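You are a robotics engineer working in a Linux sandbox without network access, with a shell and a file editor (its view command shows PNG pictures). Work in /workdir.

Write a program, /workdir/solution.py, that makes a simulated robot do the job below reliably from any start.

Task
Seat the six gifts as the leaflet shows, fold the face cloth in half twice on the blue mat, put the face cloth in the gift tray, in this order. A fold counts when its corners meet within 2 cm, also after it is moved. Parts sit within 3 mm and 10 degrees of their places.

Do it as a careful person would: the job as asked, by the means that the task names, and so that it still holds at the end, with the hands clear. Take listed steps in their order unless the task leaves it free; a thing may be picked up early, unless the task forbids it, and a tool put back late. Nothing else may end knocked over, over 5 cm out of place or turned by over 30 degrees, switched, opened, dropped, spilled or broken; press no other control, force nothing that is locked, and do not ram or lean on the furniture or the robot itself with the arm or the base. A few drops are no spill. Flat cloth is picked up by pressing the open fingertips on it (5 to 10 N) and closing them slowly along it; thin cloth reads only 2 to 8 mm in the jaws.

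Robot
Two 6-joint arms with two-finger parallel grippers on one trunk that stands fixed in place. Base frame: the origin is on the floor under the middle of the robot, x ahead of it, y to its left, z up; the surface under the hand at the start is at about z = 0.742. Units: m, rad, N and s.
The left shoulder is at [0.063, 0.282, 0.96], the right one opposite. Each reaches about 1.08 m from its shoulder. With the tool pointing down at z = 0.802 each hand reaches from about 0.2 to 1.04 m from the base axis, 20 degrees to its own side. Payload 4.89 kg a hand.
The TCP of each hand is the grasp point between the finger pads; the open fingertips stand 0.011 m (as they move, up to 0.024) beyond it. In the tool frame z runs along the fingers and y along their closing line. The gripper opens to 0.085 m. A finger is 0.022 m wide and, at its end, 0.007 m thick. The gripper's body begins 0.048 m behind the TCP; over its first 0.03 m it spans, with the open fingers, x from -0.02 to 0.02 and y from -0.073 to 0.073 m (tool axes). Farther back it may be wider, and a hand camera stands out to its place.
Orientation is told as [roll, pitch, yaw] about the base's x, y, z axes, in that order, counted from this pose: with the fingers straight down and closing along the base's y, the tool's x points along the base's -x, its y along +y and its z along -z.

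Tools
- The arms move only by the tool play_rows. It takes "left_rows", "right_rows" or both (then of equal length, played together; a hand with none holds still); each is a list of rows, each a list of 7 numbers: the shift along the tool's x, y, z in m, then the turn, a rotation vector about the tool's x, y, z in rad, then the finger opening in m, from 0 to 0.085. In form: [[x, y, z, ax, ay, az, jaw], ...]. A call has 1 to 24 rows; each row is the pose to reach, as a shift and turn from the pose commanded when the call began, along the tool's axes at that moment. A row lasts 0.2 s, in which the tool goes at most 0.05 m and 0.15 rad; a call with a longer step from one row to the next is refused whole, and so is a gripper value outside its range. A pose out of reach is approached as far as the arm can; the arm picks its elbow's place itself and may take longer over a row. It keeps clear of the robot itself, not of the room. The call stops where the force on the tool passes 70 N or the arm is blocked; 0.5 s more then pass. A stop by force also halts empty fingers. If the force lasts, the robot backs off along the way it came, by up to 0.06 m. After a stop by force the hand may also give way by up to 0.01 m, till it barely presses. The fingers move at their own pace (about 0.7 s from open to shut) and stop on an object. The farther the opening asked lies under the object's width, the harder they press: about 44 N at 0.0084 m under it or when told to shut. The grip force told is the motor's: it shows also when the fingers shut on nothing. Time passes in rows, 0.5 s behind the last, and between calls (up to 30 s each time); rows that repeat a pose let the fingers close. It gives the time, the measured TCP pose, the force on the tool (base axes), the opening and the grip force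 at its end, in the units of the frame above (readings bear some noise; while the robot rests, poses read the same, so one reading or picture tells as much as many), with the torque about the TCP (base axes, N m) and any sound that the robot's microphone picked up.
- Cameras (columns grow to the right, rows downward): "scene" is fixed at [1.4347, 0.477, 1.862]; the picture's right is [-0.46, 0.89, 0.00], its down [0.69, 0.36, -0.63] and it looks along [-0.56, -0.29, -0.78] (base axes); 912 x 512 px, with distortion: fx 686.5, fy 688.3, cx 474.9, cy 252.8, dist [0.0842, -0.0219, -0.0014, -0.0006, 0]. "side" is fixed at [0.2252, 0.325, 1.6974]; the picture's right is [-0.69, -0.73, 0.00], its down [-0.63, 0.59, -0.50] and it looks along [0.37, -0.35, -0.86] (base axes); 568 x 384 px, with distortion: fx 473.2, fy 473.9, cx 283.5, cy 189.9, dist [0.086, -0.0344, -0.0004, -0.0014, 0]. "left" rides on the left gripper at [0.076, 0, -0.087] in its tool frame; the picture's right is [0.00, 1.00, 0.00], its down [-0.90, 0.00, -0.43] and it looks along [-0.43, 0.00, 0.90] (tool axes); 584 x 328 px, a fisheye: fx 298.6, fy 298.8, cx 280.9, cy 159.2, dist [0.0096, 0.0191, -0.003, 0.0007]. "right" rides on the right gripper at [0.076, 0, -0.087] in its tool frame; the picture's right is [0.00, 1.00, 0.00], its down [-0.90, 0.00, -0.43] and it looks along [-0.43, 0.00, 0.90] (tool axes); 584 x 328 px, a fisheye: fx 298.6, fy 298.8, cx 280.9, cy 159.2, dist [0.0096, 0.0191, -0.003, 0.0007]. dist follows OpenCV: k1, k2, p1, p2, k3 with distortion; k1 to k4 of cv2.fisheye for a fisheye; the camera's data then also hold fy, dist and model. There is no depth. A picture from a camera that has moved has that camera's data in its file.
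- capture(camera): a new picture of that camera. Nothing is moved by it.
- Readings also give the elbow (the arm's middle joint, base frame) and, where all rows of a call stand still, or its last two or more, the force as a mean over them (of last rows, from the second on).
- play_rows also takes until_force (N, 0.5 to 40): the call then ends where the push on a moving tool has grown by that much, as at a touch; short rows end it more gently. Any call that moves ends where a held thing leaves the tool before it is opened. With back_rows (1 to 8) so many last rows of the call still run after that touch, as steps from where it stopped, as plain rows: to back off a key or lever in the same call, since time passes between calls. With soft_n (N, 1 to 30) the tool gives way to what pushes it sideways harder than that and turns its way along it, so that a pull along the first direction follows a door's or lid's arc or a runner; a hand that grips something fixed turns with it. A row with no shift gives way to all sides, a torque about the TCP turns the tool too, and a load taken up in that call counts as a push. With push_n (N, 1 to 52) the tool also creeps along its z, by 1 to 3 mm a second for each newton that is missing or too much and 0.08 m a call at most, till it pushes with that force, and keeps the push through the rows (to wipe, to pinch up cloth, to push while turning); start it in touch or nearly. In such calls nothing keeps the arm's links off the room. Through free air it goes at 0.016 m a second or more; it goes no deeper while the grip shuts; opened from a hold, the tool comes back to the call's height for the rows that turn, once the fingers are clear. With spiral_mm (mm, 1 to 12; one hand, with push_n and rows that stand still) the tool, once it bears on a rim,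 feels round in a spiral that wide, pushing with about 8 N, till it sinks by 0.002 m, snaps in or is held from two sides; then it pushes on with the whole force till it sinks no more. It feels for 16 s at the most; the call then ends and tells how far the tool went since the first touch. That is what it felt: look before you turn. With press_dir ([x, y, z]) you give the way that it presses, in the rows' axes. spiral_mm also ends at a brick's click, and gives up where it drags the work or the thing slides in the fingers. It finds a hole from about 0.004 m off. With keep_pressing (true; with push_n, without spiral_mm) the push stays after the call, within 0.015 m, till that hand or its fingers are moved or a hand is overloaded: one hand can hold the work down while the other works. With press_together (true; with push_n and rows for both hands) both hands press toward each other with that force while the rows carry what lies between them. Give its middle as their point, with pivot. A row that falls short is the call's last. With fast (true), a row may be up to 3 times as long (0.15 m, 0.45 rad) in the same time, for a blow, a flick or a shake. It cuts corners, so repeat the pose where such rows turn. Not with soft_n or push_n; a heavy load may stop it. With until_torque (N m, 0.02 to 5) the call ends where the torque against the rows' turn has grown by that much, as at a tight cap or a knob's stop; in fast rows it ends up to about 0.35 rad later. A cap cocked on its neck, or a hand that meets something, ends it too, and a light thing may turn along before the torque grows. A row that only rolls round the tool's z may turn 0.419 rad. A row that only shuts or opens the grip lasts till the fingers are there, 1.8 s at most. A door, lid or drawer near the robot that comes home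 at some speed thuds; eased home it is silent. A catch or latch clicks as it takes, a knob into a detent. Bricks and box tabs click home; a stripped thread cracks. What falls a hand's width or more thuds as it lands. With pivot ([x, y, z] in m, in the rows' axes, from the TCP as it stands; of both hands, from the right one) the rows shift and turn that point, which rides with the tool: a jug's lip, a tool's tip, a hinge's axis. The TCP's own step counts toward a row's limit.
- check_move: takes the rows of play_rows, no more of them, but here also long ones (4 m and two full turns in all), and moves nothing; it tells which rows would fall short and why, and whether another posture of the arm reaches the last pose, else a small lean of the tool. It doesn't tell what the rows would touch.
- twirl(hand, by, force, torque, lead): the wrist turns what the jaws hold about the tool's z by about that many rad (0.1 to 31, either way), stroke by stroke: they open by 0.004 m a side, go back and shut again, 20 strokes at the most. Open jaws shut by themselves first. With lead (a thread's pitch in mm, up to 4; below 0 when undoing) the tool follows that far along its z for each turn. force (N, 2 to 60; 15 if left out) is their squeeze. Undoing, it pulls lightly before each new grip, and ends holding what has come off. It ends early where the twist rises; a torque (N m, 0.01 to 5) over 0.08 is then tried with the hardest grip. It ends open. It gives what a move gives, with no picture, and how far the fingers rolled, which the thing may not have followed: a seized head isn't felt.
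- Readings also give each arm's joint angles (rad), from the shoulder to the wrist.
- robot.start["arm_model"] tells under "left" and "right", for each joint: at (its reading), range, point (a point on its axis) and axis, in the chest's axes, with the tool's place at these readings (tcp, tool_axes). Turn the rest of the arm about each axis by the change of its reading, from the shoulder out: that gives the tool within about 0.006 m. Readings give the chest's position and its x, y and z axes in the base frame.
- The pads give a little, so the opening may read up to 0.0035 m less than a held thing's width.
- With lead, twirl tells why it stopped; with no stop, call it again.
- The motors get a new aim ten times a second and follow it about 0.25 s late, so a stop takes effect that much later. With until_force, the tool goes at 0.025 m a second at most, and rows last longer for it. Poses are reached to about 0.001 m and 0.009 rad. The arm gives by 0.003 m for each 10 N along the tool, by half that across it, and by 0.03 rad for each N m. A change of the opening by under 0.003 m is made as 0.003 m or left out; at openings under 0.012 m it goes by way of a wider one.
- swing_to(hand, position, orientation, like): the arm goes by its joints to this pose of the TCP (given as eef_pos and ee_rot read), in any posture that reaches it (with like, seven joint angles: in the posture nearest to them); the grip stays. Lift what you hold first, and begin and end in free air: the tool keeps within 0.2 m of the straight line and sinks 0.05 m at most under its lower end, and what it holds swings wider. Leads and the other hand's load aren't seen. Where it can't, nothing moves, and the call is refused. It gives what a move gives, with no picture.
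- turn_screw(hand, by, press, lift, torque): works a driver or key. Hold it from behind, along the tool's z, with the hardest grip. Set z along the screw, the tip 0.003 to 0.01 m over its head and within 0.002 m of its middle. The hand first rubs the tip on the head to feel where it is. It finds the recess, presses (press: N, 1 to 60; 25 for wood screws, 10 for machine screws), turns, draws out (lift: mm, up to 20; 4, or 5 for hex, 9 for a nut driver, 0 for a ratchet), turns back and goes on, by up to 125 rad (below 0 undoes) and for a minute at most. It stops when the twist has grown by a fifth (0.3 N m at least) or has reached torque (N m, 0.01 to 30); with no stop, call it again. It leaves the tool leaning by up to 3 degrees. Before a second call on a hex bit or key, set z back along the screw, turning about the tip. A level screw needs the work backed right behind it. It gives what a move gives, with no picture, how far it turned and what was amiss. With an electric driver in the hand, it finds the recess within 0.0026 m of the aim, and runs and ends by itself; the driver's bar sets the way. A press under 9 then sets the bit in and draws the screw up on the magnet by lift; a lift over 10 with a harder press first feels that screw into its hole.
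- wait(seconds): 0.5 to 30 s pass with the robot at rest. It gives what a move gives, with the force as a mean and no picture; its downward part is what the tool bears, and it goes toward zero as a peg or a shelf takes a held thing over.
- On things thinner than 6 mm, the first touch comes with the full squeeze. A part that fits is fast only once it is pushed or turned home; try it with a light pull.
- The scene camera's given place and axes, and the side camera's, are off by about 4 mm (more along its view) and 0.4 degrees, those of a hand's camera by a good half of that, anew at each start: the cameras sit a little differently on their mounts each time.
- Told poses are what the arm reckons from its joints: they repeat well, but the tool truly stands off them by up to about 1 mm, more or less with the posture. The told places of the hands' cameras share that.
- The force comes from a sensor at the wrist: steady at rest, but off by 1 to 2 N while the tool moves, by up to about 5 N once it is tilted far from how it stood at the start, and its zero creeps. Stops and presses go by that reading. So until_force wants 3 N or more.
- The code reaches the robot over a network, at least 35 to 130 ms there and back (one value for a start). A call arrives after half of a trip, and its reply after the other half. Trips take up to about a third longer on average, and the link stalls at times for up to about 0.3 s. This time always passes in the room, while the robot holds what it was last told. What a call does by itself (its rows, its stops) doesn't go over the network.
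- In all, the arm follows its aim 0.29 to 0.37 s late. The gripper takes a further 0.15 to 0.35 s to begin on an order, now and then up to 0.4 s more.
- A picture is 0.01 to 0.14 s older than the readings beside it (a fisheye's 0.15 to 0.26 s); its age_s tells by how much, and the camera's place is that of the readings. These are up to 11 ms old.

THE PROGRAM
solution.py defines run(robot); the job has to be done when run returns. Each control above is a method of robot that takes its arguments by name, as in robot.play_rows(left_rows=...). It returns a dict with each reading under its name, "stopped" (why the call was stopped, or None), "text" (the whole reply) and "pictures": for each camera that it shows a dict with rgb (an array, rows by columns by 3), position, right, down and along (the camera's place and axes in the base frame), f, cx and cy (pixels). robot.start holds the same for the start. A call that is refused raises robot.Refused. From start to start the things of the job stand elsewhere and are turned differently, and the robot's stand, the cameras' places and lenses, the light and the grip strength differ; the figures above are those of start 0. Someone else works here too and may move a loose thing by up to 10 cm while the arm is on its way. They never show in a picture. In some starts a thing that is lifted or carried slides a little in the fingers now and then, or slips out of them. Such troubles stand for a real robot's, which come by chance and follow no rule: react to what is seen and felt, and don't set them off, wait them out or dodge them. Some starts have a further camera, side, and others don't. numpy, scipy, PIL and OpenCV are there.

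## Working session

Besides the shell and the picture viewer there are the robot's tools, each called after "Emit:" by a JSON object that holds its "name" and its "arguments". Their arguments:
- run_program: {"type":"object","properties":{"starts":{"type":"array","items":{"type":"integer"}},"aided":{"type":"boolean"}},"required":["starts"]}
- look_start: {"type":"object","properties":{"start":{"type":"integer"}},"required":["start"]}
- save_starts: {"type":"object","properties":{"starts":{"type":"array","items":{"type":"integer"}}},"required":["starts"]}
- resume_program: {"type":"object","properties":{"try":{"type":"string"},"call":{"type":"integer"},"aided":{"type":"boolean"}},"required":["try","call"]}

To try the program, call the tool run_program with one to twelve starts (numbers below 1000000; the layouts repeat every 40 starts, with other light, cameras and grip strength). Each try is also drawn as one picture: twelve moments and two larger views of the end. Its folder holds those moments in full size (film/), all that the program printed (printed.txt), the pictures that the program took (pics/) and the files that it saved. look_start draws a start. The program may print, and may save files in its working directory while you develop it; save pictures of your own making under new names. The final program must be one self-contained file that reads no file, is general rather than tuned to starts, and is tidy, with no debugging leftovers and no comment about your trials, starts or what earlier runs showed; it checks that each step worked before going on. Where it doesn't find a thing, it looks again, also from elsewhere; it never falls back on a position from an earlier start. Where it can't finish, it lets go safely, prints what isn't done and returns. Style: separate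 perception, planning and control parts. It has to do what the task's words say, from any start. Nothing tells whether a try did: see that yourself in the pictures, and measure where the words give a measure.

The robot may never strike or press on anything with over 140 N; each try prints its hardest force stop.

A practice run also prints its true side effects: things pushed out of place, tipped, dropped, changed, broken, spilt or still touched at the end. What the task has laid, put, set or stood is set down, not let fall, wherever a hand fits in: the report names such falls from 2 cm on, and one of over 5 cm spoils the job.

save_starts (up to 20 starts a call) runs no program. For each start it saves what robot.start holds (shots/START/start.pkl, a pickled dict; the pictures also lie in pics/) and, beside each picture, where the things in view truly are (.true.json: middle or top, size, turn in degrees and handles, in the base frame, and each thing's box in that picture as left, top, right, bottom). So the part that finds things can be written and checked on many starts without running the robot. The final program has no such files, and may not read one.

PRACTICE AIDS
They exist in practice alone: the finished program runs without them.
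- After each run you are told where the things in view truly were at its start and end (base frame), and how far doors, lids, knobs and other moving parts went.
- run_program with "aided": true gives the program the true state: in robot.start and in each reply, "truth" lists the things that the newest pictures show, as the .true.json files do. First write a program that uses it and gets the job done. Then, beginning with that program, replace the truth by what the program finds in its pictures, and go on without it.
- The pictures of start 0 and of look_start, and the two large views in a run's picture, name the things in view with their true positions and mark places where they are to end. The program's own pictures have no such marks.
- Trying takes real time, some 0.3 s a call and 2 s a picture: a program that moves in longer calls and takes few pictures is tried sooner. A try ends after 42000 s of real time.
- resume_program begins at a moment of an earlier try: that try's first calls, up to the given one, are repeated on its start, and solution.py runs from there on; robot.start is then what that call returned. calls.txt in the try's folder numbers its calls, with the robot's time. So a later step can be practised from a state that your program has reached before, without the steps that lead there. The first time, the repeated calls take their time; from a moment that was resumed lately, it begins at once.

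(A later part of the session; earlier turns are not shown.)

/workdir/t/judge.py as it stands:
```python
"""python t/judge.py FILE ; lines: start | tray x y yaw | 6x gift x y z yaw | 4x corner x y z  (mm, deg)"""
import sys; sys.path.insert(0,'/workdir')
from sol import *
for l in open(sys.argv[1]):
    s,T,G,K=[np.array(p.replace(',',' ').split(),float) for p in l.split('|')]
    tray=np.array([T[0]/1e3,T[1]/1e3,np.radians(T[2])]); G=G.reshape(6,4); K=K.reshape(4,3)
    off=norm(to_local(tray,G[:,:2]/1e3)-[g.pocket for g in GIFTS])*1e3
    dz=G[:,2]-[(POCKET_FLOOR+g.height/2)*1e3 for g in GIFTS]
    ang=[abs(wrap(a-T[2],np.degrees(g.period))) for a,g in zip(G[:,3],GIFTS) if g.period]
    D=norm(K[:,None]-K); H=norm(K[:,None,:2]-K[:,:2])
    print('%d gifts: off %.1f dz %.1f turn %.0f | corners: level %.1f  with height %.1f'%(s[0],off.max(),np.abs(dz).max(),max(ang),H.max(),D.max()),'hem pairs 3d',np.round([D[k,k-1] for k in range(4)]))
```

Emit:
{"name": "run_program", "arguments": {"starts": [694,695,697,699,700,701,703,704,706,707,708,709]}}

```text
start 694: the program ran to its end; ended at 603 s after 253 calls; force stops 0; side effects: none; picture: runs/070_start694/film.png
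truly, at the start (base frame, m): gift tray middle [0.395, 0.107, 0.759], turned -168.0 degrees; face cream jar middle [0.674, 0.093, 0.76], turned 0.0 degrees; serum bottle middle [0.631, -0.028, 0.754], turned 125.0 degrees; eye cream pot middle [0.684, 0.263, 0.756], turned -96.0 degrees; lip balm pot middle [0.537, 0.196, 0.756], turned 37.0 degrees; guest soap middle [0.572, 0.114, 0.754], turned 72.0 degrees; guest soap middle [0.584, 0.038, 0.754], turned -81.0 degrees; face cloth middle [0.829, 0.217, 0.768], its own corners [[0.879, 0.284, 0.745], [0.805, 0.181, 0.746], [0.756, 0.132, 0.745], [0.894, 0.197, 0.75]], 23% lying open; blue mat top [0.636, 0.124, 0.742], turned -168.0 degrees; gift tray top [0.406, 0.055, 0.746], turned -168.0 degrees; gift leaflet middle [0.603, -0.23, 0.873], turned -172.0 degrees; boxed perfume middle [0.912, -0.42, 0.925], turned 109.0 degrees; boxed perfume middle [0.983, -0.403, 0.925], turned 106.0 degrees; boxed perfume middle [0.926, -0.491, 0.925], turned 106.0 degrees
truly, at the end (base frame, m): gift tray middle [0.4, 0.112, 0.759], turned -169.0 degrees; face cream jar middle [0.451, 0.211, 0.784], turned 12.0 degrees; serum bottle middle [0.398, 0.201, 0.778], turned -169.0 degrees; eye cream pot middle [0.357, 0.167, 0.78], turned -84.0 degrees; lip balm pot middle [0.347, 0.218, 0.78], turned 50.0 degrees; guest soap middle [0.312, 0.159, 0.778], turned 11.0 degrees; guest soap middle [0.303, 0.209, 0.778], turned -169.0 degrees; face cloth middle [0.405, 0.052, 0.761], its own corners [[0.449, 0.134, 0.756], [0.438, 0.131, 0.75], [0.446, 0.117, 0.749], [0.45, 0.118, 0.77]], 26% lying open; blue mat top [0.636, 0.124, 0.742], turned -168.0 degrees; gift tray top [0.411, 0.06, 0.746], turned -169.0 degrees
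truly, parts that move: mailer right inner wall turns from 90 (shut) to 0 (open) degrees: 0 at the start, 0 to 0 on the way, 0 at the end; mailer right wall top turns from 90 (shut) to 0 (open) degrees: 0 at the start, 0 to 0 on the way, 0 at the end; mailer right outer wall turns from 90 (shut) to 0 (open) degrees: -0 at the start, -0 to -0 on the way, -0 at the end; mailer right back ear turns from 90 (shut) to 0 (open) degrees: 0 at the start, 0 to 0 on the way, 0 at the end; mailer right front ear turns from 90 (shut) to 0 (open) degrees: -0 at the start, -0 to -0 on the way, -0 at the end
Done: the six gifts are seated, and the face cloth lies folded twice in the tray.

start 695: the program ran to its end; ended at 1348 s after 540 calls; force stops 0; side effects: none; picture: runs/070_start695/film.png
truly, at the start (base frame, m): gift tray middle [0.46, -0.104, 0.759], turned 176.0 degrees; face cream jar middle [0.643, -0.134, 0.76], turned -8.0 degrees; serum bottle middle [0.637, 0.004, 0.754], turned -171.0 degrees; eye cream pot middle [0.82, -0.121, 0.756], turned 91.0 degrees; lip balm pot middle [0.631, 0.111, 0.756], turned -41.0 degrees; guest soap middle [0.682, -0.254, 0.754], turned 27.0 degrees; guest soap middle [0.815, 0.096, 0.754], turned -42.0 degrees; face cloth middle [0.924, -0.029, 0.767], its own corners [[0.977, 0.013, 0.745], [0.886, -0.061, 0.745], [0.839, -0.102, 0.745], [0.98, -0.061, 0.778]], 23% lying open; blue mat top [0.696, -0.063, 0.742], turned -179.0 degrees; gift tray top [0.456, -0.157, 0.746], turned 176.0 degrees; gift leaflet middle [0.721, -0.409, 0.873], turned 177.0 degrees
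truly, at the end (base frame, m): gift tray middle [0.454, -0.109, 0.759], turned 175.0 degrees; face cream jar middle [0.53, -0.029, 0.784], turned -15.0 degrees; serum bottle middle [0.477, -0.023, 0.778], turned 175.0 degrees; eye cream pot middle [0.428, -0.045, 0.78], turned 86.0 degrees; lip balm pot middle [0.433, 0.007, 0.78], turned -47.0 degrees; guest soap middle [0.383, -0.04, 0.778], turned -5.0 degrees; guest soap middle [0.388, 0.009, 0.778], turned -5.0 degrees; face cloth middle [0.438, -0.161, 0.763], its own corners [[0.49, -0.22, 0.749], [0.487, -0.229, 0.753], [0.487, -0.23, 0.759], [0.488, -0.229, 0.771]], 24% lying open; blue mat top [0.696, -0.063, 0.742], turned -179.0 degrees; gift tray top [0.449, -0.162, 0.746], turned 175.0 degrees
truly, parts that move: mailer right inner wall turns from 90 (shut) to 0 (open) degrees: 0 at the start, 0 to 0 on the way, 0 at the end; mailer right wall top turns from 90 (shut) to 0 (open) degrees: 0 at the start, 0 to 0 on the way, 0 at the end; mailer right outer wall turns from 90 (shut) to 0 (open) degrees: -0 at the start, -0 to -0 on the way, -0 at the end; mailer right front ear turns from 90 (shut) to 0 (open) degrees: -0 at the start, -0 to -0 on the way, -0 at the end
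Setback: a corner of the face cloth could not be measured.
Setback: the corners of the face cloth lie 23 mm apart.
Done: the six gifts are seated, and the face cloth lies folded twice in the tray.

start 697: the program ran to its end; ended at 612 s after 264 calls; force stops 0; side effects: none; picture: runs/070_start697/film.png
truly, at the start (base frame, m): gift tray middle [0.411, -0.115, 0.759], turned -171.0 degrees; face cream jar middle [0.623, -0.04, 0.76], turned -108.0 degrees; serum bottle middle [0.636, 0.068, 0.754], turned -161.0 degrees; eye cream pot middle [0.681, -0.176, 0.756], turned 155.0 degrees; lip balm pot middle [0.808, -0.107, 0.756], turned -63.0 degrees; guest soap middle [0.753, 0.024, 0.754], turned 117.0 degrees; guest soap middle [0.54, 0.117, 0.754], turned -134.0 degrees; face cloth middle [0.882, -0.038, 0.769], its own corners [[0.945, 0.01, 0.745], [0.845, -0.054, 0.745], [0.781, -0.095, 0.745], [0.938, -0.073, 0.755]], 23% lying open; blue mat top [0.642, -0.066, 0.742], turned -177.0 degrees; gift tray top [0.419, -0.167, 0.746], turned -171.0 degrees; gift leaflet middle [0.58, -0.423, 0.873], turned -179.0 degrees; boxed perfume middle [0.826, -0.647, 0.925], turned 100.0 degrees
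truly, at the end (base frame, m): gift tray middle [0.412, -0.115, 0.759], turned -171.0 degrees; face cream jar middle [0.466, -0.017, 0.784], turned -99.0 degrees; serum bottle middle [0.412, -0.025, 0.778], turned -171.0 degrees; eye cream pot middle [0.371, -0.057, 0.78], turned 163.0 degrees; lip balm pot middle [0.362, -0.007, 0.78], turned -85.0 degrees; guest soap middle [0.326, -0.065, 0.778], turned -171.0 degrees; guest soap middle [0.318, -0.016, 0.778], turned -171.0 degrees; face cloth middle [0.423, -0.165, 0.761], its own corners [[0.379, -0.238, 0.752], [0.378, -0.229, 0.749], [0.371, -0.227, 0.77], [0.371, -0.24, 0.756]], 26% lying open; blue mat top [0.642, -0.066, 0.742], turned -177.0 degrees; gift tray top [0.42, -0.167, 0.746], turned -171.0 degrees; gift leaflet middle [0.58, -0.423, 0.873], turned -179.0 degrees
truly, parts that move: mailer right inner wall turns from 90 (shut) to 0 (open) degrees: 0 at the start, 0 to 0 on the way, 0 at the end; mailer right wall top turns from 90 (shut) to 0 (open) degrees: 0 at the start, 0 to 0 on the way, 0 at the end; mailer right outer wall turns from 90 (shut) to 0 (open) degrees: -0 at the start, -0 to -0 on the way, -0 at the end; mailer right front ear turns from 90 (shut) to 0 (open) degrees: -0 at the start, -0 to -0 on the way, -0 at the end
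Done: the six gifts are seated, and the face cloth lies folded twice in the tray.

start 699: the program ran to its end; ended at 920 s after 367 calls; force stops 0; side effects: none; picture: runs/070_start699/film.png
truly, at the start (base frame, m): gift tray middle [0.46, 0.018, 0.759], turned 176.0 degrees; face cream jar middle [0.702, 0.078, 0.76], turned -64.0 degrees; serum bottle middle [0.802, 0.089, 0.754], turned -128.0 degrees; eye cream pot middle [0.674, -0.107, 0.756], turned 49.0 degrees; lip balm pot middle [0.603, -0.159, 0.756], turned -15.0 degrees; guest soap middle [0.537, 0.209, 0.754], turned 169.0 degrees; guest soap middle [0.686, 0.164, 0.754], turned 109.0 degrees; face cloth middle [0.958, 0.008, 0.769], its own corners [[1.023, 0.056, 0.745], [0.925, -0.021, 0.746], [0.871, -0.062, 0.745], [1.018, -0.023, 0.768]], 23% lying open; blue mat top [0.707, -0.007, 0.742], turned 173.0 degrees; gift tray top [0.456, -0.034, 0.746], turned 176.0 degrees; gift leaflet middle [0.646, -0.333, 0.873], turned 175.0 degrees; boxed perfume middle [0.789, -0.611, 0.925], turned 90.0 degrees; boxed perfume middle [0.862, -0.619, 0.925], turned 87.0 degrees
truly, at the end (base frame, m): gift tray middle [0.462, 0.016, 0.759], turned 177.0 degrees; face cream jar middle [0.536, 0.1, 0.784], turned -67.0 degrees; serum bottle middle [0.481, 0.102, 0.778], turned 177.0 degrees; eye cream pot middle [0.434, 0.081, 0.78], turned 40.0 degrees; lip balm pot middle [0.437, 0.131, 0.78], turned -17.0 degrees; guest soap middle [0.389, 0.083, 0.778], turned 177.0 degrees; guest soap middle [0.392, 0.133, 0.778], turned 177.0 degrees; face cloth middle [0.45, -0.039, 0.763], its own corners [[0.503, -0.099, 0.749], [0.503, -0.1, 0.767], [0.503, -0.104, 0.761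], [0.505, -0.104, 0.754]], 24% lying open; blue mat top [0.707, -0.007, 0.742], turned 173.0 degrees; gift tray top [0.459, -0.037, 0.746], turned 177.0 degrees
truly, parts that move: mailer right inner wall turns from 90 (shut) to 0 (open) degrees: 0 at the start, 0 to 0 on the way, 0 at the end; mailer right wall top turns from 90 (shut) to 0 (open) degrees: 0 at the start, 0 to 0 on the way, 0 at the end; mailer right outer wall turns from 90 (shut) to 0 (open) degrees: -0 at the start, -0 to -0 on the way, -0 at the end; mailer right front ear turns from 90 (shut) to 0 (open) degrees: -0 at the start, -0 to -0 on the way, -0 at the end
Setback: the serum bottle is not in the fingers.
Setback: stopped in row 6 (right hand): the held thing left the tool; the commanded pose is now the measured one.
Done: the six gifts are seated, and the face cloth lies folded twice in the tray.

start 700: the program ran to its end; ended at 1304 s after 513 calls; force stops 0; side effects: none; picture: runs/070_start700/film.png
truly, at the start (base frame, m): gift tray middle [0.445, 0.05, 0.759], turned -179.0 degrees; face cream jar middle [0.601, -0.12, 0.76], turned 54.0 degrees; serum bottle middle [0.785, -0.156, 0.754], turned -17.0 degrees; eye cream pot middle [0.492, -0.164, 0.756], turned -162.0 degrees; lip balm pot middle [0.673, -0.215, 0.756], turned 123.0 degrees; guest soap middle [0.643, 0.006, 0.754], turned -142.0 degrees; guest soap middle [0.715, 0.082, 0.754], turned 130.0 degrees; face cloth middle [0.856, 0.003, 0.769], its own corners [[0.925, 0.024, 0.745], [0.817, -0.013, 0.745], [0.75, -0.032, 0.745], [0.89, -0.053, 0.767]], 25% lying open; blue mat top [0.657, -0.037, 0.742], turned 175.0 degrees; gift tray top [0.446, -0.003, 0.746], turned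 -179.0 degrees; gift leaflet middle [0.554, -0.375, 0.873], turned 170.0 degrees
truly, at the end (base frame, m): gift tray middle [0.448, 0.05, 0.759], turned -179.0 degrees; face cream jar middle [0.515, 0.14, 0.784], turned 55.0 degrees; serum bottle middle [0.461, 0.138, 0.778], turned -179.0 degrees; eye cream pot middle [0.415, 0.112, 0.78], turned -160.0 degrees; lip balm pot middle [0.414, 0.163, 0.78], turned 125.0 degrees; guest soap middle [0.369, 0.112, 0.778], turned -179.0 degrees; guest soap middle [0.368, 0.162, 0.778], turned -178.0 degrees; face cloth middle [0.442, -0.004, 0.765], its own corners [[0.506, -0.048, 0.752], [0.508, -0.058, 0.759], [0.503, -0.067, 0.767], [0.501, -0.055, 0.778]], 24% lying open; blue mat top [0.657, -0.037, 0.742], turned 175.0 degrees; gift tray top [0.449, -0.003, 0.746], turned -179.0 degrees; gift leaflet middle [0.554, -0.375, 0.873], turned 170.0 degrees
truly, parts that move: mailer right inner wall turns from 90 (shut) to 0 (open) degrees: 0 at the start, 0 to 0 on the way, 0 at the end; mailer right wall top turns from 90 (shut) to 0 (open) degrees: 0 at the start, 0 to 0 on the way, 0 at the end; mailer right outer wall turns from 90 (shut) to 0 (open) degrees: -0 at the start, -0 to -0 on the way, -0 at the end; mailer right front ear turns from 90 (shut) to 0 (open) degrees: -0 at the start, -0 to -0 on the way, -0 at the end; mailer right back ear turns from 90 (shut) to 0 (open) degrees: 0 at the start, 0 to 0 on the way, 0 at the end; mailer right lid wing turns from 90 (shut) to 0 (open) degrees: 0 at the start, 0 to 0 on the way, 0 at the end
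Setback: the serum bottle is not in the fingers.
Setback: the corners of the face cloth lie 18 mm apart.
Done: the six gifts are seated, and the face cloth lies folded twice in the tray.

start 701: the program ran to its end; ended at 735 s after 298 calls; force stops 0; side effects: none; picture: runs/070_start701/film.png
truly, at the start (base frame, m): gift tray middle [0.474, 0.128, 0.759], turned -172.0 degrees; face cream jar middle [0.642, 0.124, 0.76], turned 35.0 degrees; serum bottle middle [0.702, 0.203, 0.754], turned 105.0 degrees; eye cream pot middle [0.725, 0.031, 0.756], turned -51.0 degrees; lip balm pot middle [0.771, -0.05, 0.756], turned 130.0 degrees; guest soap middle [0.606, -0.092, 0.754], turned -54.0 degrees; guest soap middle [0.664, 0.271, 0.754], turned 163.0 degrees; face cloth middle [0.936, 0.085, 0.767], its own corners [[0.985, 0.148, 0.745], [0.906, 0.051, 0.746], [0.859, 0.008, 0.745], [0.999, 0.05, 0.745]], 22% lying open; blue mat top [0.684, 0.1, 0.742], turned -177.0 degrees; gift tray top [0.482, 0.076, 0.746], turned -172.0 degrees; gift leaflet middle [0.618, -0.249, 0.873], turned -178.0 degrees
truly, at the end (base frame, m): gift tray middle [0.476, 0.129, 0.759], turned -172.0 degrees; face cream jar middle [0.532, 0.226, 0.784], turned 43.0 degrees; serum bottle middle [0.478, 0.218, 0.778], turned -172.0 degrees; eye cream pot middle [0.436, 0.187, 0.78], turned -41.0 degrees; lip balm pot middle [0.428, 0.238, 0.78], turned 107.0 degrees; guest soap middle [0.39, 0.18, 0.778], turned 8.0 degrees; guest soap middle [0.383, 0.229, 0.778], turned -172.0 degrees; face cloth middle [0.481, 0.082, 0.762], its own corners [[0.54, 0.028, 0.749], [0.536, 0.029, 0.767], [0.551, 0.029, 0.759], [0.549, 0.028, 0.753]], 24%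 lying open; blue mat top [0.684, 0.1, 0.742], turned -177.0 degrees; gift tray top [0.483, 0.077, 0.746], turned -172.0 degrees
truly, parts that move: mailer right inner wall turns from 90 (shut) to 0 (open) degrees: 0 at the start, 0 to 0 on the way, 0 at the end; mailer right wall top turns from 90 (shut) to 0 (open) degrees: 0 at the start, 0 to 0 on the way, 0 at the end; mailer right front ear turns from 90 (shut) to 0 (open) degrees: -0 at the start, -0 to -0 on the way, -0 at the end; mailer right outer wall turns from 90 (shut) to 0 (open) degrees: -0 at the start, -0 to -0 on the way, -0 at the end; mailer right back ear turns from 90 (shut) to 0 (open) degrees: 0 at the start, 0 to 0 on the way, 0 at the end
Done: the six gifts are seated, and the face cloth lies folded twice in the tray.

start 703: the program ran to its end; ended at 888 s after 353 calls; force stops 0; side effects: none; picture: runs/070_start703/film.png
truly, at the start (base frame, m): gift tray middle [0.363, -0.057, 0.759], turned 178.0 degrees; face cream jar middle [0.619, -0.235, 0.76], turned 145.0 degrees; serum bottle middle [0.65, 0.059, 0.754], turned 150.0 degrees; eye cream pot middle [0.517, -0.075, 0.756], turned -99.0 degrees; lip balm pot middle [0.558, 0.084, 0.756], turned 130.0 degrees; guest soap middle [0.544, -0.159, 0.754], turned 21.0 degrees; guest soap middle [0.457, 0.138, 0.754], turned 76.0 degrees; face cloth middle [0.831, -0.016, 0.768], its own corners [[0.903, 0.014, 0.745], [0.793, -0.038, 0.747], [0.721, -0.065, 0.745], [0.887, -0.052, 0.774]], 25% lying open; blue mat top [0.615, -0.066, 0.742], turned -179.0 degrees; gift tray top [0.361, -0.11, 0.746], turned 178.0 degrees; gift leaflet middle [0.497, -0.417, 0.873], turned -179.0 degrees; boxed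 perfume middle [0.778, -0.653, 0.925], turned 98.0 degrees
truly, at the end (base frame, m): gift tray middle [0.365, -0.061, 0.759], turned 174.0 degrees; face cream jar middle [0.444, 0.02, 0.784], turned 139.0 degrees; serum bottle middle [0.39, 0.025, 0.778], turned 174.0 degrees; eye cream pot middle [0.341, 0.005, 0.78], turned -103.0 degrees; lip balm pot middle [0.346, 0.055, 0.78], turned 125.0 degrees; guest soap middle [0.296, 0.009, 0.778], turned -6.0 degrees; guest soap middle [0.301, 0.06, 0.778], turned -6.0 degrees; face cloth middle [0.354, -0.109, 0.758], its own corners [[0.409, -0.178, 0.755], [0.409, -0.169, 0.749], [0.409, -0.166, 0.767], [0.409, -0.181, 0.761]], 27% lying open; blue mat top [0.615, -0.066, 0.742], turned -179.0 degrees; gift tray top [0.36, -0.114, 0.746], turned 174.0 degrees; gift leaflet middle [0.497, -0.417, 0.873], turned -179.0 degrees
truly, parts that move: mailer right inner wall turns from 90 (shut) to 0 (open) degrees: 0 at the start, 0 to 0 on the way, 0 at the end; mailer right wall top turns from 90 (shut) to 0 (open) degrees: 0 at the start, 0 to 0 on the way, 0 at the end; mailer right outer wall turns from 90 (shut) to 0 (open) degrees: -0 at the start, -0 to -0 on the way, -0 at the end; mailer right back ear turns from 90 (shut) to 0 (open) degrees: 0 at the start, 0 to 0 on the way, 0 at the end
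Setback: the sea salt soap is not in the fingers.
Setback: the fingers did not get the face cloth.
Done: the six gifts are seated, and the face cloth lies folded twice in the tray.

start 704: the program ran to its end; ended at 1473 s after 609 calls; force stops 0; side effects: none; picture: runs/070_start704/film.png
truly, at the start (base frame, m): gift tray middle [0.435, -0.147, 0.759], turned 177.0 degrees; face cream jar middle [0.646, -0.302, 0.76], turned -173.0 degrees; serum bottle middle [0.629, -0.177, 0.754], turned -63.0 degrees; eye cream pot middle [0.579, -0.295, 0.756], turned 98.0 degrees; lip balm pot middle [0.767, -0.027, 0.756], turned -23.0 degrees; guest soap middle [0.441, -0.346, 0.754], turned -151.0 degrees; guest soap middle [0.683, -0.078, 0.754], turned -70.0 degrees; face cloth middle [0.924, -0.258, 0.766], its own corners [[1.001, -0.268, 0.745], [0.881, -0.28, 0.749], [0.8, -0.268, 0.745], [0.956, -0.301, 0.787]], 26% lying open; blue mat top [0.677, -0.219, 0.742], turned 172.0 degrees; gift tray top [0.432, -0.2, 0.746], turned 177.0 degrees; gift leaflet middle [0.568, -0.545, 0.873], turned 171.0 degrees
truly, at the end (base frame, m): gift tray middle [0.434, -0.151, 0.759], turned 175.0 degrees; face cream jar middle [0.51, -0.07, 0.784], turned -177.0 degrees; serum bottle middle [0.457, -0.065, 0.778], turned 175.0 degrees; eye cream pot middle [0.409, -0.085, 0.78], turned 95.0 degrees; lip balm pot middle [0.413, -0.035, 0.78], turned -30.0 degrees; guest soap middle [0.363, -0.081, 0.778], turned 175.0 degrees; guest soap middle [0.367, -0.032, 0.778], turned -5.0 degrees; face cloth middle [0.424, -0.211, 0.76], its own corners [[0.488, -0.164, 0.768], [0.483, -0.16, 0.749], [0.491, -0.159, 0.755], [0.493, -0.153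, 0.761]], 26% lying open; blue mat top [0.677, -0.219, 0.742], turned 172.0 degrees; gift tray top [0.429, -0.204, 0.746], turned 175.0 degrees; gift leaflet middle [0.568, -0.545, 0.873], turned 171.0 degrees
truly, parts that move: mailer right inner wall turns from 90 (shut) to 0 (open) degrees: 0 at the start, 0 to 0 on the way, 0 at the end; mailer right wall top turns from 90 (shut) to 0 (open) degrees: 0 at the start, 0 to 0 on the way, 0 at the end; mailer right back ear turns from 90 (shut) to 0 (open) degrees: 0 at the start, 0 to 0 on the way, 0 at the end; mailer right lid wing turns from 90 (shut) to 0 (open) degrees: 0 at the start, 0 to 0 on the way, 0 at the end
Setback: the serum bottle is not in the fingers.
Setback: the corners of the face cloth lie 19 mm apart.
Setback: the corners of the face cloth lie 21 mm apart.
Done: the six gifts are seated, and the face cloth lies folded twice in the tray.

start 706: the program ran to its end; ended at 1173 s after 474 calls; force stops 0; side effects: none; picture: runs/070_start706/film.png
truly, at the start (base frame, m): gift tray middle [0.444, 0.094, 0.759], turned -168.0 degrees; face cream jar middle [0.722, 0.077, 0.76], turned -126.0 degrees; serum bottle middle [0.757, -0.035, 0.754], turned 167.0 degrees; eye cream pot middle [0.666, -0.019, 0.756], turned 150.0 degrees; lip balm pot middle [0.729, 0.17, 0.756], turned -140.0 degrees; guest soap middle [0.581, 0.16, 0.754], turned 80.0 degrees; guest soap middle [0.763, 0.299, 0.754], turned 128.0 degrees; face cloth middle [0.939, 0.117, 0.769], its own corners [[0.979, 0.188, 0.745], [0.914, 0.079, 0.746], [0.882, 0.021, 0.745], [1.003, 0.114, 0.768]], 22% lying open; blue mat top [0.687, 0.098, 0.742], turned -169.0 degrees; gift tray top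 [0.456, 0.042, 0.746], turned -168.0 degrees; gift leaflet middle [0.697, -0.243, 0.873], turned -170.0 degrees
truly, at the end (base frame, m): gift tray middle [0.448, 0.092, 0.759], turned -168.0 degrees; face cream jar middle [0.497, 0.193, 0.784], turned -113.0 degrees; serum bottle middle [0.444, 0.181, 0.778], turned -167.0 degrees; eye cream pot middle [0.404, 0.147, 0.78], turned 165.0 degrees; lip balm pot middle [0.393, 0.197, 0.78], turned -124.0 degrees; guest soap middle [0.359, 0.137, 0.778], turned 12.0 degrees; guest soap middle [0.349, 0.186, 0.778], turned -167.0 degrees; face cloth middle [0.455, 0.045, 0.761], its own corners [[0.524, -0.002, 0.749], [0.516, -0.002, 0.768], [0.53, 0.0, 0.76], [0.531, -0.004, 0.755]], 25% lying open; blue mat top [0.687, 0.098, 0.742], turned -169.0 degrees; gift tray top [0.459, 0.04, 0.746], turned -168.0 degrees
truly, parts that move: mailer right inner wall turns from 90 (shut) to 0 (open) degrees: 0 at the start, 0 to 0 on the way, 0 at the end; mailer right wall top turns from 90 (shut) to 0 (open) degrees: 0 at the start, 0 to 0 on the way, 0 at the end; mailer right outer wall turns from 90 (shut) to 0 (open) degrees: -0 at the start, -0 to -0 on the way, -0 at the end; mailer right front ear turns from 90 (shut) to 0 (open) degrees: -0 at the start, -0 to -0 on the way, -0 at the end
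Setback: the corners of the face cloth lie 20 mm apart.
Setback: the fingers did not get the face cloth.
Done: the six gifts are seated, and the face cloth lies folded twice in the tray.

start 707: the program ran to its end; ended at 1617 s after 630 calls; force stops 0; side effects: none; picture: runs/070_start707/film.png
truly, at the start (base frame, m): gift tray middle [0.421, 0.029, 0.759], turned -177.0 degrees; face cream jar middle [0.581, 0.086, 0.76], turned -25.0 degrees; serum bottle middle [0.6, -0.195, 0.754], turned 115.0 degrees; eye cream pot middle [0.671, 0.096, 0.756], turned 118.0 degrees; lip balm pot middle [0.656, -0.009, 0.756], turned -93.0 degrees; guest soap middle [0.709, -0.181, 0.754], turned -164.0 degrees; guest soap middle [0.472, -0.204, 0.754], turned 16.0 degrees; face cloth middle [0.874, -0.034, 0.767], its own corners [[0.943, 0.003, 0.745], [0.833, -0.052, 0.748], [0.761, -0.071, 0.745], [0.914, -0.084, 0.745]], 23% lying open; blue mat top [0.642, -0.021, 0.742], turned 180.0 degrees; gift tray top [0.424, -0.024, 0.746], turned -177.0 degrees; gift leaflet middle [0.547, -0.363, 0.873], turned 175.0 degrees; boxed perfume middle [0.793, -0.611, 0.925], turned 96.0 degrees; boxed perfume middle [0.867, -0.611, 0.925], turned 94.0 degrees; boxed perfume middle [0.792, -0.684, 0.925], turned 94.0 degrees; boxed perfume middle [0.863, -0.685, 0.925], turned 84.0 degrees; boxed perfume middle [0.792, -0.76, 0.925], turned 95.0 degrees
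truly, at the end (base frame, m): gift tray middle [0.419, 0.036, 0.759], turned 177.0 degrees; face cream jar middle [0.494, 0.119, 0.784], turned -30.0 degrees; serum bottle middle [0.44, 0.122, 0.778], turned 177.0 degrees; eye cream pot middle [0.392, 0.1, 0.78], turned 115.0 degrees; lip balm pot middle [0.395, 0.151, 0.78], turned -97.0 degrees; guest soap middle [0.347, 0.103, 0.778], turned 177.0 degrees; guest soap middle [0.349, 0.154, 0.778], turned -3.0 degrees; face cloth middle [0.428, -0.022, 0.763], its own corners [[0.362, -0.065, 0.749], [0.366, -0.074, 0.749], [0.364, -0.082, 0.756], [0.361, -0.071, 0.764]], 24% lying open; blue mat top [0.642, -0.021, 0.742], turned 180.0 degrees; gift tray top [0.416, -0.017, 0.746], turned 177.0 degrees; gift leaflet middle [0.547, -0.363, 0.873], turned 175.0 degrees
truly, parts that move: mailer right inner wall turns from 90 (shut) to 0 (open) degrees: 0 at the start, 0 to 0 on the way, 0 at the end; mailer right wall top turns from 90 (shut) to 0 (open) degrees: 0 at the start, 0 to 0 on the way, 0 at the end; mailer right outer wall turns from 90 (shut) to 0 (open) degrees: -0 at the start, -0 to -0 on the way, -0 at the end; mailer right front ear turns from 90 (shut) to 0 (open) degrees: -0 at the start, -0 to -0 on the way, -0 at the end; mailer right back ear turns from 90 (shut) to 0 (open) degrees: 0 at the start, 0 to 0 on the way, 0 at the end; mailer right lid wing turns from 90 (shut) to 0 (open) degrees: 0 at the start, 0 to 0 on the way, 0 at the end
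Setback: stopped in row 23 (left hand): the held thing left the tool; the commanded pose is now the measured one.
Setback: the corners of the face cloth lie 21 mm apart.
Setback: stopped in row 3 (right hand): the held thing left the tool; the commanded pose is now the measured one.
Setback: the fingers did not get the face cloth.
Done: the six gifts are seated, and the face cloth lies folded twice in the tray.

start 708: the program ran to its end; ended at 2243 s after 897 calls; force stops 0; side effects: none; picture: runs/070_start708/film.png
truly, at the start (base frame, m): gift tray middle [0.394, -0.163, 0.759], turned 176.0 degrees; face cream jar middle [0.607, 0.041, 0.76], turned -123.0 degrees; serum bottle middle [0.626, -0.073, 0.754], turned 33.0 degrees; eye cream pot middle [0.696, -0.131, 0.756], turned 144.0 degrees; lip balm pot middle [0.653, -0.202, 0.756], turned 110.0 degrees; guest soap middle [0.588, -0.151, 0.754], turned -124.0 degrees; guest soap middle [0.735, 0.045, 0.754], turned -17.0 degrees; face cloth middle [0.892, -0.152, 0.768], its own corners [[0.96, -0.117, 0.745], [0.848, -0.168, 0.748], [0.778, -0.185, 0.745], [0.932, -0.207, 0.745]], 23% lying open; blue mat top [0.638, -0.138, 0.742], turned 177.0 degrees; gift tray top [0.39, -0.216, 0.746], turned 176.0 degrees; gift leaflet middle [0.563, -0.474, 0.873], turned 174.0 degrees
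truly, at the end (base frame, m): gift tray middle [0.396, -0.163, 0.759], turned 176.0 degrees; face cream jar middle [0.472, -0.08, 0.784], turned -127.0 degrees; serum bottle middle [0.417, -0.076, 0.778], turned 176.0 degrees; eye cream pot middle [0.37, -0.097, 0.78], turned 141.0 degrees; lip balm pot middle [0.373, -0.047, 0.78], turned 106.0 degrees; guest soap middle [0.324, -0.094, 0.778], turned 176.0 degrees; guest soap middle [0.328, -0.045, 0.778], turned -4.0 degrees; face cloth middle [0.387, -0.213, 0.759], its own corners [[0.435, -0.276, 0.768], [0.447, -0.28, 0.758], [0.448, -0.276, 0.752], [0.435, -0.275, 0.749]], 26% lying open; blue mat top [0.638, -0.138, 0.742], turned 177.0 degrees; gift tray top [0.392, -0.215, 0.746], turned 176.0 degrees; gift leaflet middle [0.563, -0.474, 0.873], turned 174.0 degrees
truly, parts that move: mailer right inner wall turns from 90 (shut) to 0 (open) degrees: 0 at the start, 0 to 0 on the way, 0 at the end; mailer right wall top turns from 90 (shut) to 0 (open) degrees: 0 at the start, 0 to 0 on the way, 0 at the end; mailer right back ear turns from 90 (shut) to 0 (open) degrees: 0 at the start, 0 to 0 on the way, 0 at the end; mailer right lid wing turns from 90 (shut) to 0 (open) degrees: 0 at the start, 0 to 0 on the way, 0 at the end; mailer right outer wall turns from 90 (shut) to 0 (open) degrees: -0 at the start, -0 to -0 on the way, -0 at the end; mailer right front ear turns from 90 (shut) to 0 (open) degrees: -0 at the start, -0 to -0 on the way, -0 at the end
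Setback: the serum bottle is not in the fingers.
Setback: stopped in row 7 (right hand): the held thing left the tool; the commanded pose is now the measured one.
Setback: the corners of the face cloth lie 24 mm apart.
Setback: the fingers did not get the face cloth.
Setback: a fold went wrong.
Setback: the corners of the face cloth lie 21 mm apart.
Done: the six gifts are seated, and the face cloth lies folded twice in the tray.

start 709: the program ran to its end; ended at 634 s after 278 calls; force stops 0; side effects: none; picture: runs/070_start709/film.png
truly, at the start (base frame, m): gift tray middle [0.402, -0.085, 0.759], turned -172.0 degrees; face cream jar middle [0.61, 0.016, 0.76], turned 19.0 degrees; serum bottle middle [0.492, 0.136, 0.754], turned -78.0 degrees; eye cream pot middle [0.655, -0.073, 0.756], turned 106.0 degrees; lip balm pot middle [0.588, -0.115, 0.756], turned -57.0 degrees; guest soap middle [0.626, -0.221, 0.754], turned -58.0 degrees; guest soap middle [0.4, 0.125, 0.754], turned -132.0 degrees; face cloth middle [0.881, -0.038, 0.767], its own corners [[0.947, 0.0, 0.745], [0.843, -0.067, 0.746], [0.774, -0.092, 0.745], [0.931, -0.086, 0.76]], 24% lying open; blue mat top [0.642, -0.045, 0.742], turned -178.0 degrees; gift tray top [0.409, -0.137, 0.746], turned -172.0 degrees; gift leaflet middle [0.522, -0.397, 0.873], turned 179.0 degrees; boxed perfume middle [0.81, -0.631, 0.925], turned 98.0 degrees; boxed perfume middle [0.884, -0.628, 0.925], turned 96.0 degrees; boxed perfume middle [0.812, -0.704, 0.925], turned 95.0 degrees; boxed perfume middle [0.882, -0.702, 0.925], turned 86.0 degrees
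truly, at the end (base frame, m): gift tray middle [0.403, -0.086, 0.759], turned -172.0 degrees; face cream jar middle [0.458, 0.012, 0.784], turned 28.0 degrees; serum bottle middle [0.405, 0.003, 0.778], turned -171.0 degrees; eye cream pot middle [0.362, -0.028, 0.78], turned 113.0 degrees; lip balm pot middle [0.355, 0.022, 0.78], turned -52.0 degrees; guest soap middle [0.317, -0.035, 0.778], turned 8.0 degrees; guest soap middle [0.311, 0.014, 0.778], turned -172.0 degrees; face cloth middle [0.403, -0.134, 0.763], its own corners [[0.472, -0.167, 0.749], [0.47, -0.174, 0.77], [0.474, -0.185, 0.764], [0.475, -0.179, 0.75]], 24% lying open; blue mat top [0.642, -0.045, 0.742], turned -178.0 degrees; gift tray top [0.41, -0.138, 0.746], turned -172.0 degrees; gift leaflet middle [0.522, -0.397, 0.873], turned 179.0 degrees
truly, parts that move: mailer right inner wall turns from 90 (shut) to 0 (open) degrees: 0 at the start, 0 to 0 on the way, 0 at the end; mailer right wall top turns from 90 (shut) to 0 (open) degrees: 0 at the start, 0 to 0 on the way, 0 at the end; mailer right outer wall turns from 90 (shut) to 0 (open) degrees: -0 at the start, -0 to -0 on the way, -0 at the end; mailer right front ear turns from 90 (shut) to 0 (open) degrees: -0 at the start, -0 to -0 on the way, -0 at the end
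Done: the six gifts are seated, and the face cloth lies folded twice in the tray.
```

```bash
cd /workdir && cat > t/r070.txt <<'E'
694|400 112 -169|451 211 784 0,398 201 778 -169,357 167 780 0,347 218 780 0,312 159 778 11,303 209 778 -169|449 134 756,438 131 750,446 117 749,450 118 770
695|454 -109 175|530 -29 784 0,477 -23 778 175,428 -45 780 0,433 7 780 0,383 -40 778 -5,388 9 778 -5|490 -220 749,487 -229 753,487 -230 759,488 -229 771
697|412 -115 -171|466 -17 784 0,412 -25 778 -171,371 -57 780 0,362 -7 780 0,326 -65 778 -171,318 -16 778 -171|379 -238 752,378 -229 749,371 -227 770,371 -240 756
699|462 16 177|536 100 784 0,481 102 778 177,434 81 780 0,437 131 780 0,389 83 778 177,392 133 778 177|503 -99 749,503 -100 767,503 -104 761,505 -104 754
700|448 50 -179|515 140 784 0,461 138 778 -179,415 112 780 0,414 163 780 0,369 112 778 -179,368 162 778 -178|506 -48 752,508 -58 759,503 -67 767,501 -55 778
701|476 129 -172|532 226 784 0,478 218 778 -172,436 187 780 0,428 238 780 0,390 180 778 8,383 229 778 -172|540 28 749,536 29 767,551 29 759,549 28 753
703|365 -61 174|444 20 784 0,390 25 778 174,341 5 780 0,346 55 780 0,296 9 778 -6,301 60 778 -6|409 -178 755,409 -169 749,409 -166 767,409 -181 761
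704|434 -151 175|510 -70 784 0,457 -65 778 175,409 -85 780 0,413 -35 780 0,363 -81 778 175,367 -32 778 -5|488 -164 768,483 -160 749,491 -159 755,493 -153 761
706|448 92 -168|497 193 784 0,444 181 778 -167,404 147 780 0,393 197 780 0,359 137 778 12,349 186 778 -167|524 -2 749,516 -2 768,530 0 760,531 -4 755
707|419 36 177|494 119 784 0,440 122 778 177,392 100 780 0,395 151 780 0,347 103 778 177,349 154 778 -3|362 -65 749,366 -74 749,364 -82 756,361 -71 764
708|396 -163 176|472 -80 784 0,417 -76 778 176,370 -97 780 0,373 -47 780 0,324 -94 778 176,328 -45 778 -4|435 -276 768,447 -280 758,448 -276 752,435 -275 749
709|403 -86 -172|458 12 784 0,405 3 778 -171,362 -28 780 0,355 22 780 0,317 -35 778 8,311 14 778 -172|472 -167 749,470 -174 770,474 -185 764,475 -179 750
E
python t/judge.py t/r070.txt; cp -r src src_070
```

```text
694 gifts: off 1.3 dz 0.5 turn 0 | corners: level 17.7  with height 26.7 hem pairs 3d [21. 13. 16. 21.]
695 gifts: off 2.4 dz 0.5 turn 0 | corners: level 10.4  with height 23.9 hem pairs 3d [24. 10.  6. 12.]
697 gifts: off 1.4 dz 0.5 turn 0 | corners: level 13.6  with height 22.6 hem pairs 3d [ 9. 10. 22. 19.]
699 gifts: off 1.9 dz 0.5 turn 0 | corners: level 5.4  with height 18.0 hem pairs 3d [ 7. 18.  7.  7.]
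700 gifts: off 1.3 dz 0.5 turn 1 | corners: level 19.2  with height 27.4 hem pairs 3d [27. 12. 13. 16.]
701 gifts: off 2.1 dz 0.5 turn 0 | corners: level 15.0  with height 19.1 hem pairs 3d [10. 18. 17.  6.]
703 gifts: off 1.4 dz 0.5 turn 0 | corners: level 15.0  with height 18.2 hem pairs 3d [ 7. 11. 18. 16.]
704 gifts: off 1.7 dz 0.5 turn 0 | corners: level 12.2  with height 20.0 hem pairs 3d [14. 20. 10.  9.]
706 gifts: off 1.2 dz 0.5 turn 1 | corners: level 15.1  with height 20.6 hem pairs 3d [ 9. 21. 16.  6.]
707 gifts: off 2.0 dz 0.5 turn 0 | corners: level 17.1  with height 18.5 hem pairs 3d [16. 10. 11. 14.]
708 gifts: off 1.4 dz 0.5 turn 0 | corners: level 13.0  with height 20.6 hem pairs 3d [19. 16.  7. 13.]
709 gifts: off 1.9 dz 0.5 turn 1 | corners: level 18.1  with height 23.5 hem pairs 3d [12. 22. 13. 15.]
```

View /workdir/runs/070_start700/film.png

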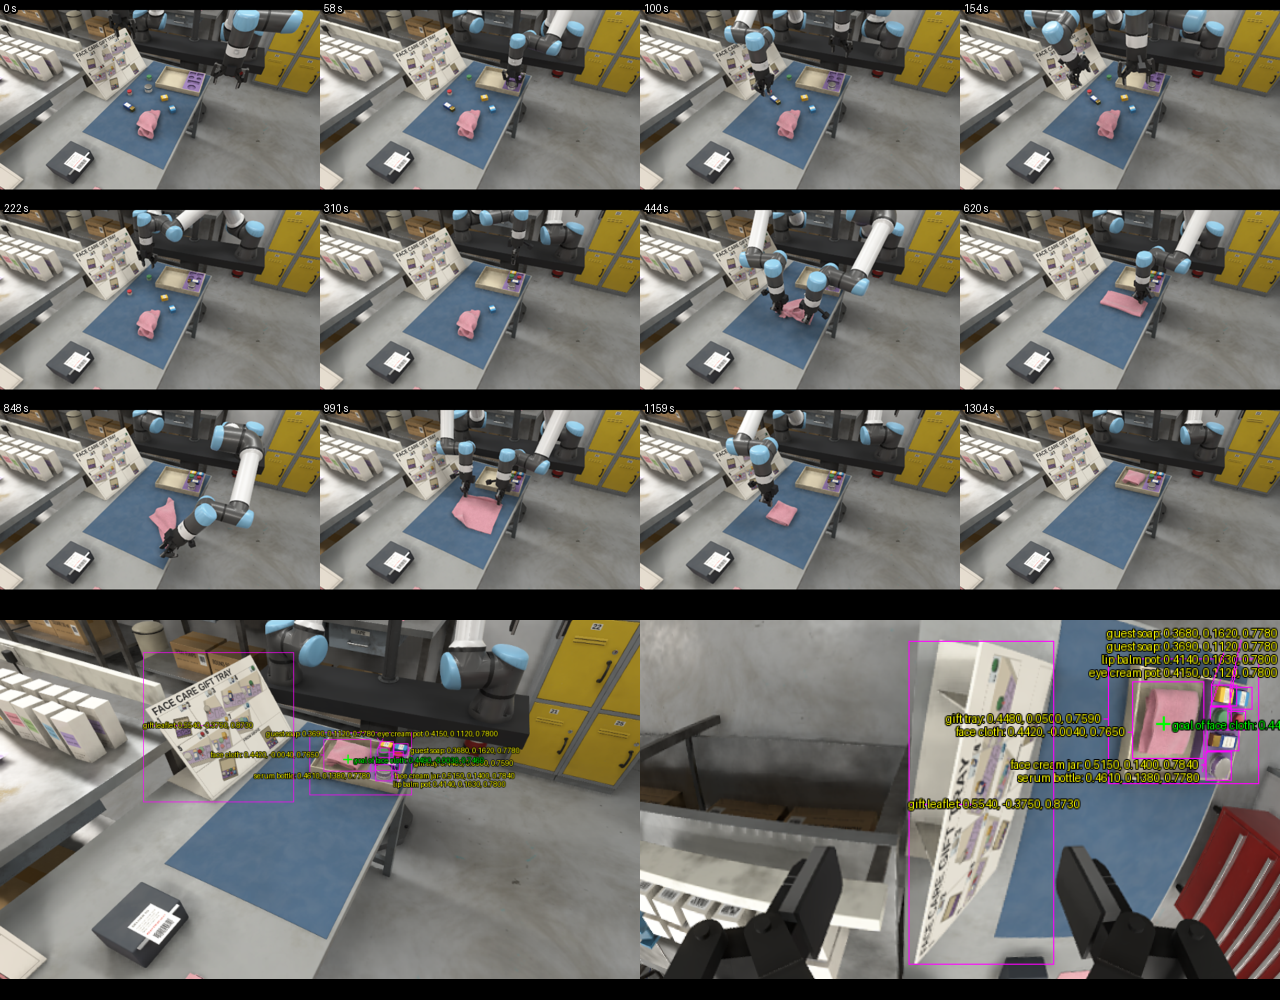

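View /workdir/runs/070_start708/film.png

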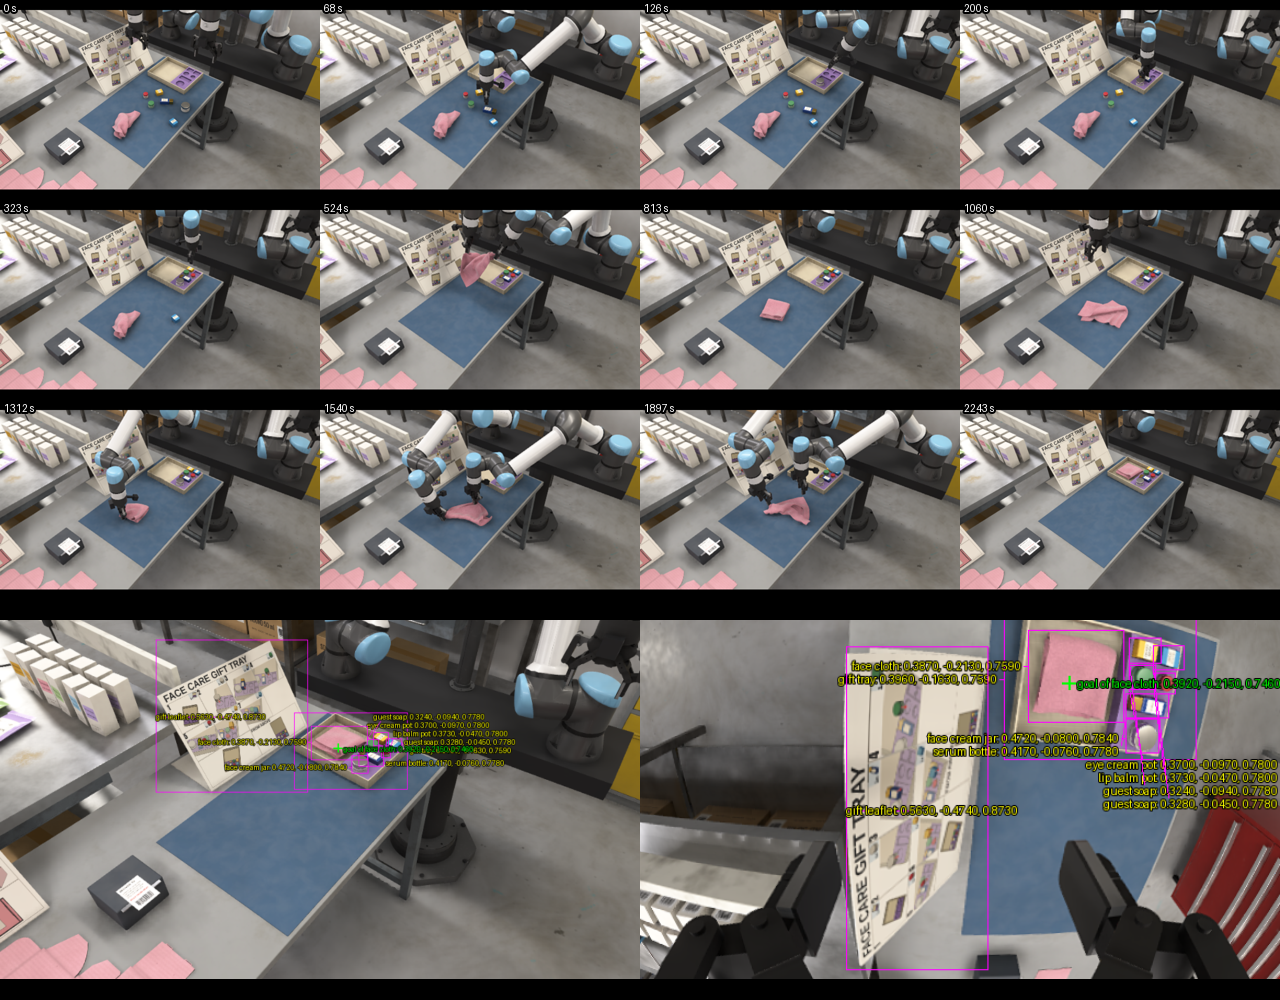

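```bash
cd /workdir && cat t/show.py; grep -n "is not in the fingers" -B42 -A6 src/60_control.py | sed -n 1,90p; sed -n 24,44p runs/070_start700/calls.txt | cut -c1-150; ls runs/070_start700/pics | grep png | sed -n 10,26p | tr '\n' ' '
```

```text
"""python t/show.py W run_start:n,n,.. ...  -> the last capture at or before each call"""
import sys; sys.path.insert(0,'/workdir/t')
from caps import *; import cv2
W=int(sys.argv[1]); ims=[];names=[]
for a in sys.argv[2:]:
    d,ns=a.split(':'); r,s=d.split('_'); C,F=caps('runs/%s_start%s'%(r,s))
    for n in map(int,ns.split(',')):
        c,f=[(c,f) for c,f in zip(C,F) if c['n']<=n][-1]; ims.append(cv2.resize(cv2.imread(f),(W,W*328//584),interpolation=cv2.INTER_AREA)); names.append('%s:%d'%(s,c['n']))
montage(ims,min(len(ims),1760//W),'v/m0.png',names)
541-        bench, now, favoured = self.bench, self.arms.poses(), self.eyes.mounts
542-        spot = bench.loose[gift]
543-        plan = plan_transfer(bench, gift, spot, bench.pocket(gift), now, favoured)
544-        if plan:
545-            return plan, None
546-        stage = plan_staging(bench, gift, spot, now, favoured)
547-        if stage is None:
548-            del bench.loose[gift]
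549-            raise Setback(f"no hand can take the {gift.name}")
550-        return plan_transfer(bench, gift, spot, stage, now, favoured), stage
551-
552-    def approach(self, gift):
553-        """Hover over a gift until a close view shows it right under the hand."""
554-        for _ in range(4):
555-            plan, stage = self.plan(gift)
556-            self.eyes.calibrate(plan.hand)
557-            expected = self.bench.loose.pop(gift)
558-            grasp = gift_grasp(gift, expected, plan.yaw, plan.pitch)
559-            self.arms.travel(plan.hand, shifted(grasp, UP * HOVER)._replace(
560-                opening=min(OPEN, grasp.opening + plan.spread)))
561-            spot = self.eyes.gift_near(self.eyes.view(plan.hand), gift, expected.pose)
562-            if spot is None:
563-                raise Setback(f"the {gift.name} is not where it was")
564-            twist = wrap(spot.pose[2] - expected.pose[2], gift.period) if gift.period else 0.0
565-            spot.pose[2] = expected.pose[2] + twist
566-            self.bench.loose[gift] = spot
567-            if norm(spot.pose[:2] - expected.pose[:2]) < 0.008 and abs(twist) < 0.12:
568-                return plan, stage
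569-        raise Setback(f"the {gift.name} could not be measured")
570-
571-    def take(self, gift, hand, grasp):
572-        """Go down from above a gift and grip it."""
573-        arms = self.arms
574-        spread = grasp._replace(opening=arms.openings[hand])
575-        arms.clear_way(hand, [spread])
576-        arms.move(hand, shifted(spread, way_out(grasp) * (0.028 + 0.02 * abs(grasp.axes[2, 0]))))
577-        if arms.move(hand, spread, step=0.005, until_force=8):
578-            if norm(arms.pose(hand).position - grasp.position) > 0.003:
579-                raise Setback("a finger met something")
580-            arms.move(hand, shifted(arms.pose(hand), UP * 0.002))
581-        arms.grip(hand, grasp.opening - 0.0055)
582-        if not arms.holds(hand) or arms.width(hand) > grasp.opening + 0.003:
583:            raise Setback(f"the {gift.name} is not in the fingers")
584-
585-    def pick_up(self, gift, plan):
586-        """Grip a gift that stands upright; gives how far its foot hangs below the TCP."""
587-        spot = self.bench.loose.pop(gift)
588-        self.take(gift, plan.hand, gift_grasp(gift, spot, plan.yaw, plan.pitch))
589-        return self.arms.pose(plan.hand).position[2] - spot.foot
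24 63.2 s play_rows
25 63.6 s capture
26 67.0 s play_rows
27 71.0 s play_rows
28 71.5 s capture
29 74.4 s play_rows
30 74.9 s capture
31 80.4 s play_rows
32 80.8 s capture
33 84.6 s play_rows
34 85.0 s capture
35 86.7 s play_rows
36 87.2 s capture
37 88.9 s play_rows
38 91.1 s play_rows
39 92.8 s play_rows
40 94.0 s play_rows
41 95.6 s play_rows
42 97.3 s play_rows
43 100.3 s play_rows
44 100.7 s capture
024_left.png 032_left.png 036_right.png 038_right.png 041_right.png 043_right.png 046_right.png 056_left.png 058_left.png 061_left.png 063_left.png 066_left.png 067_scene.png 068_side.png 070_right.png 072_right.png 075_left.png 
```

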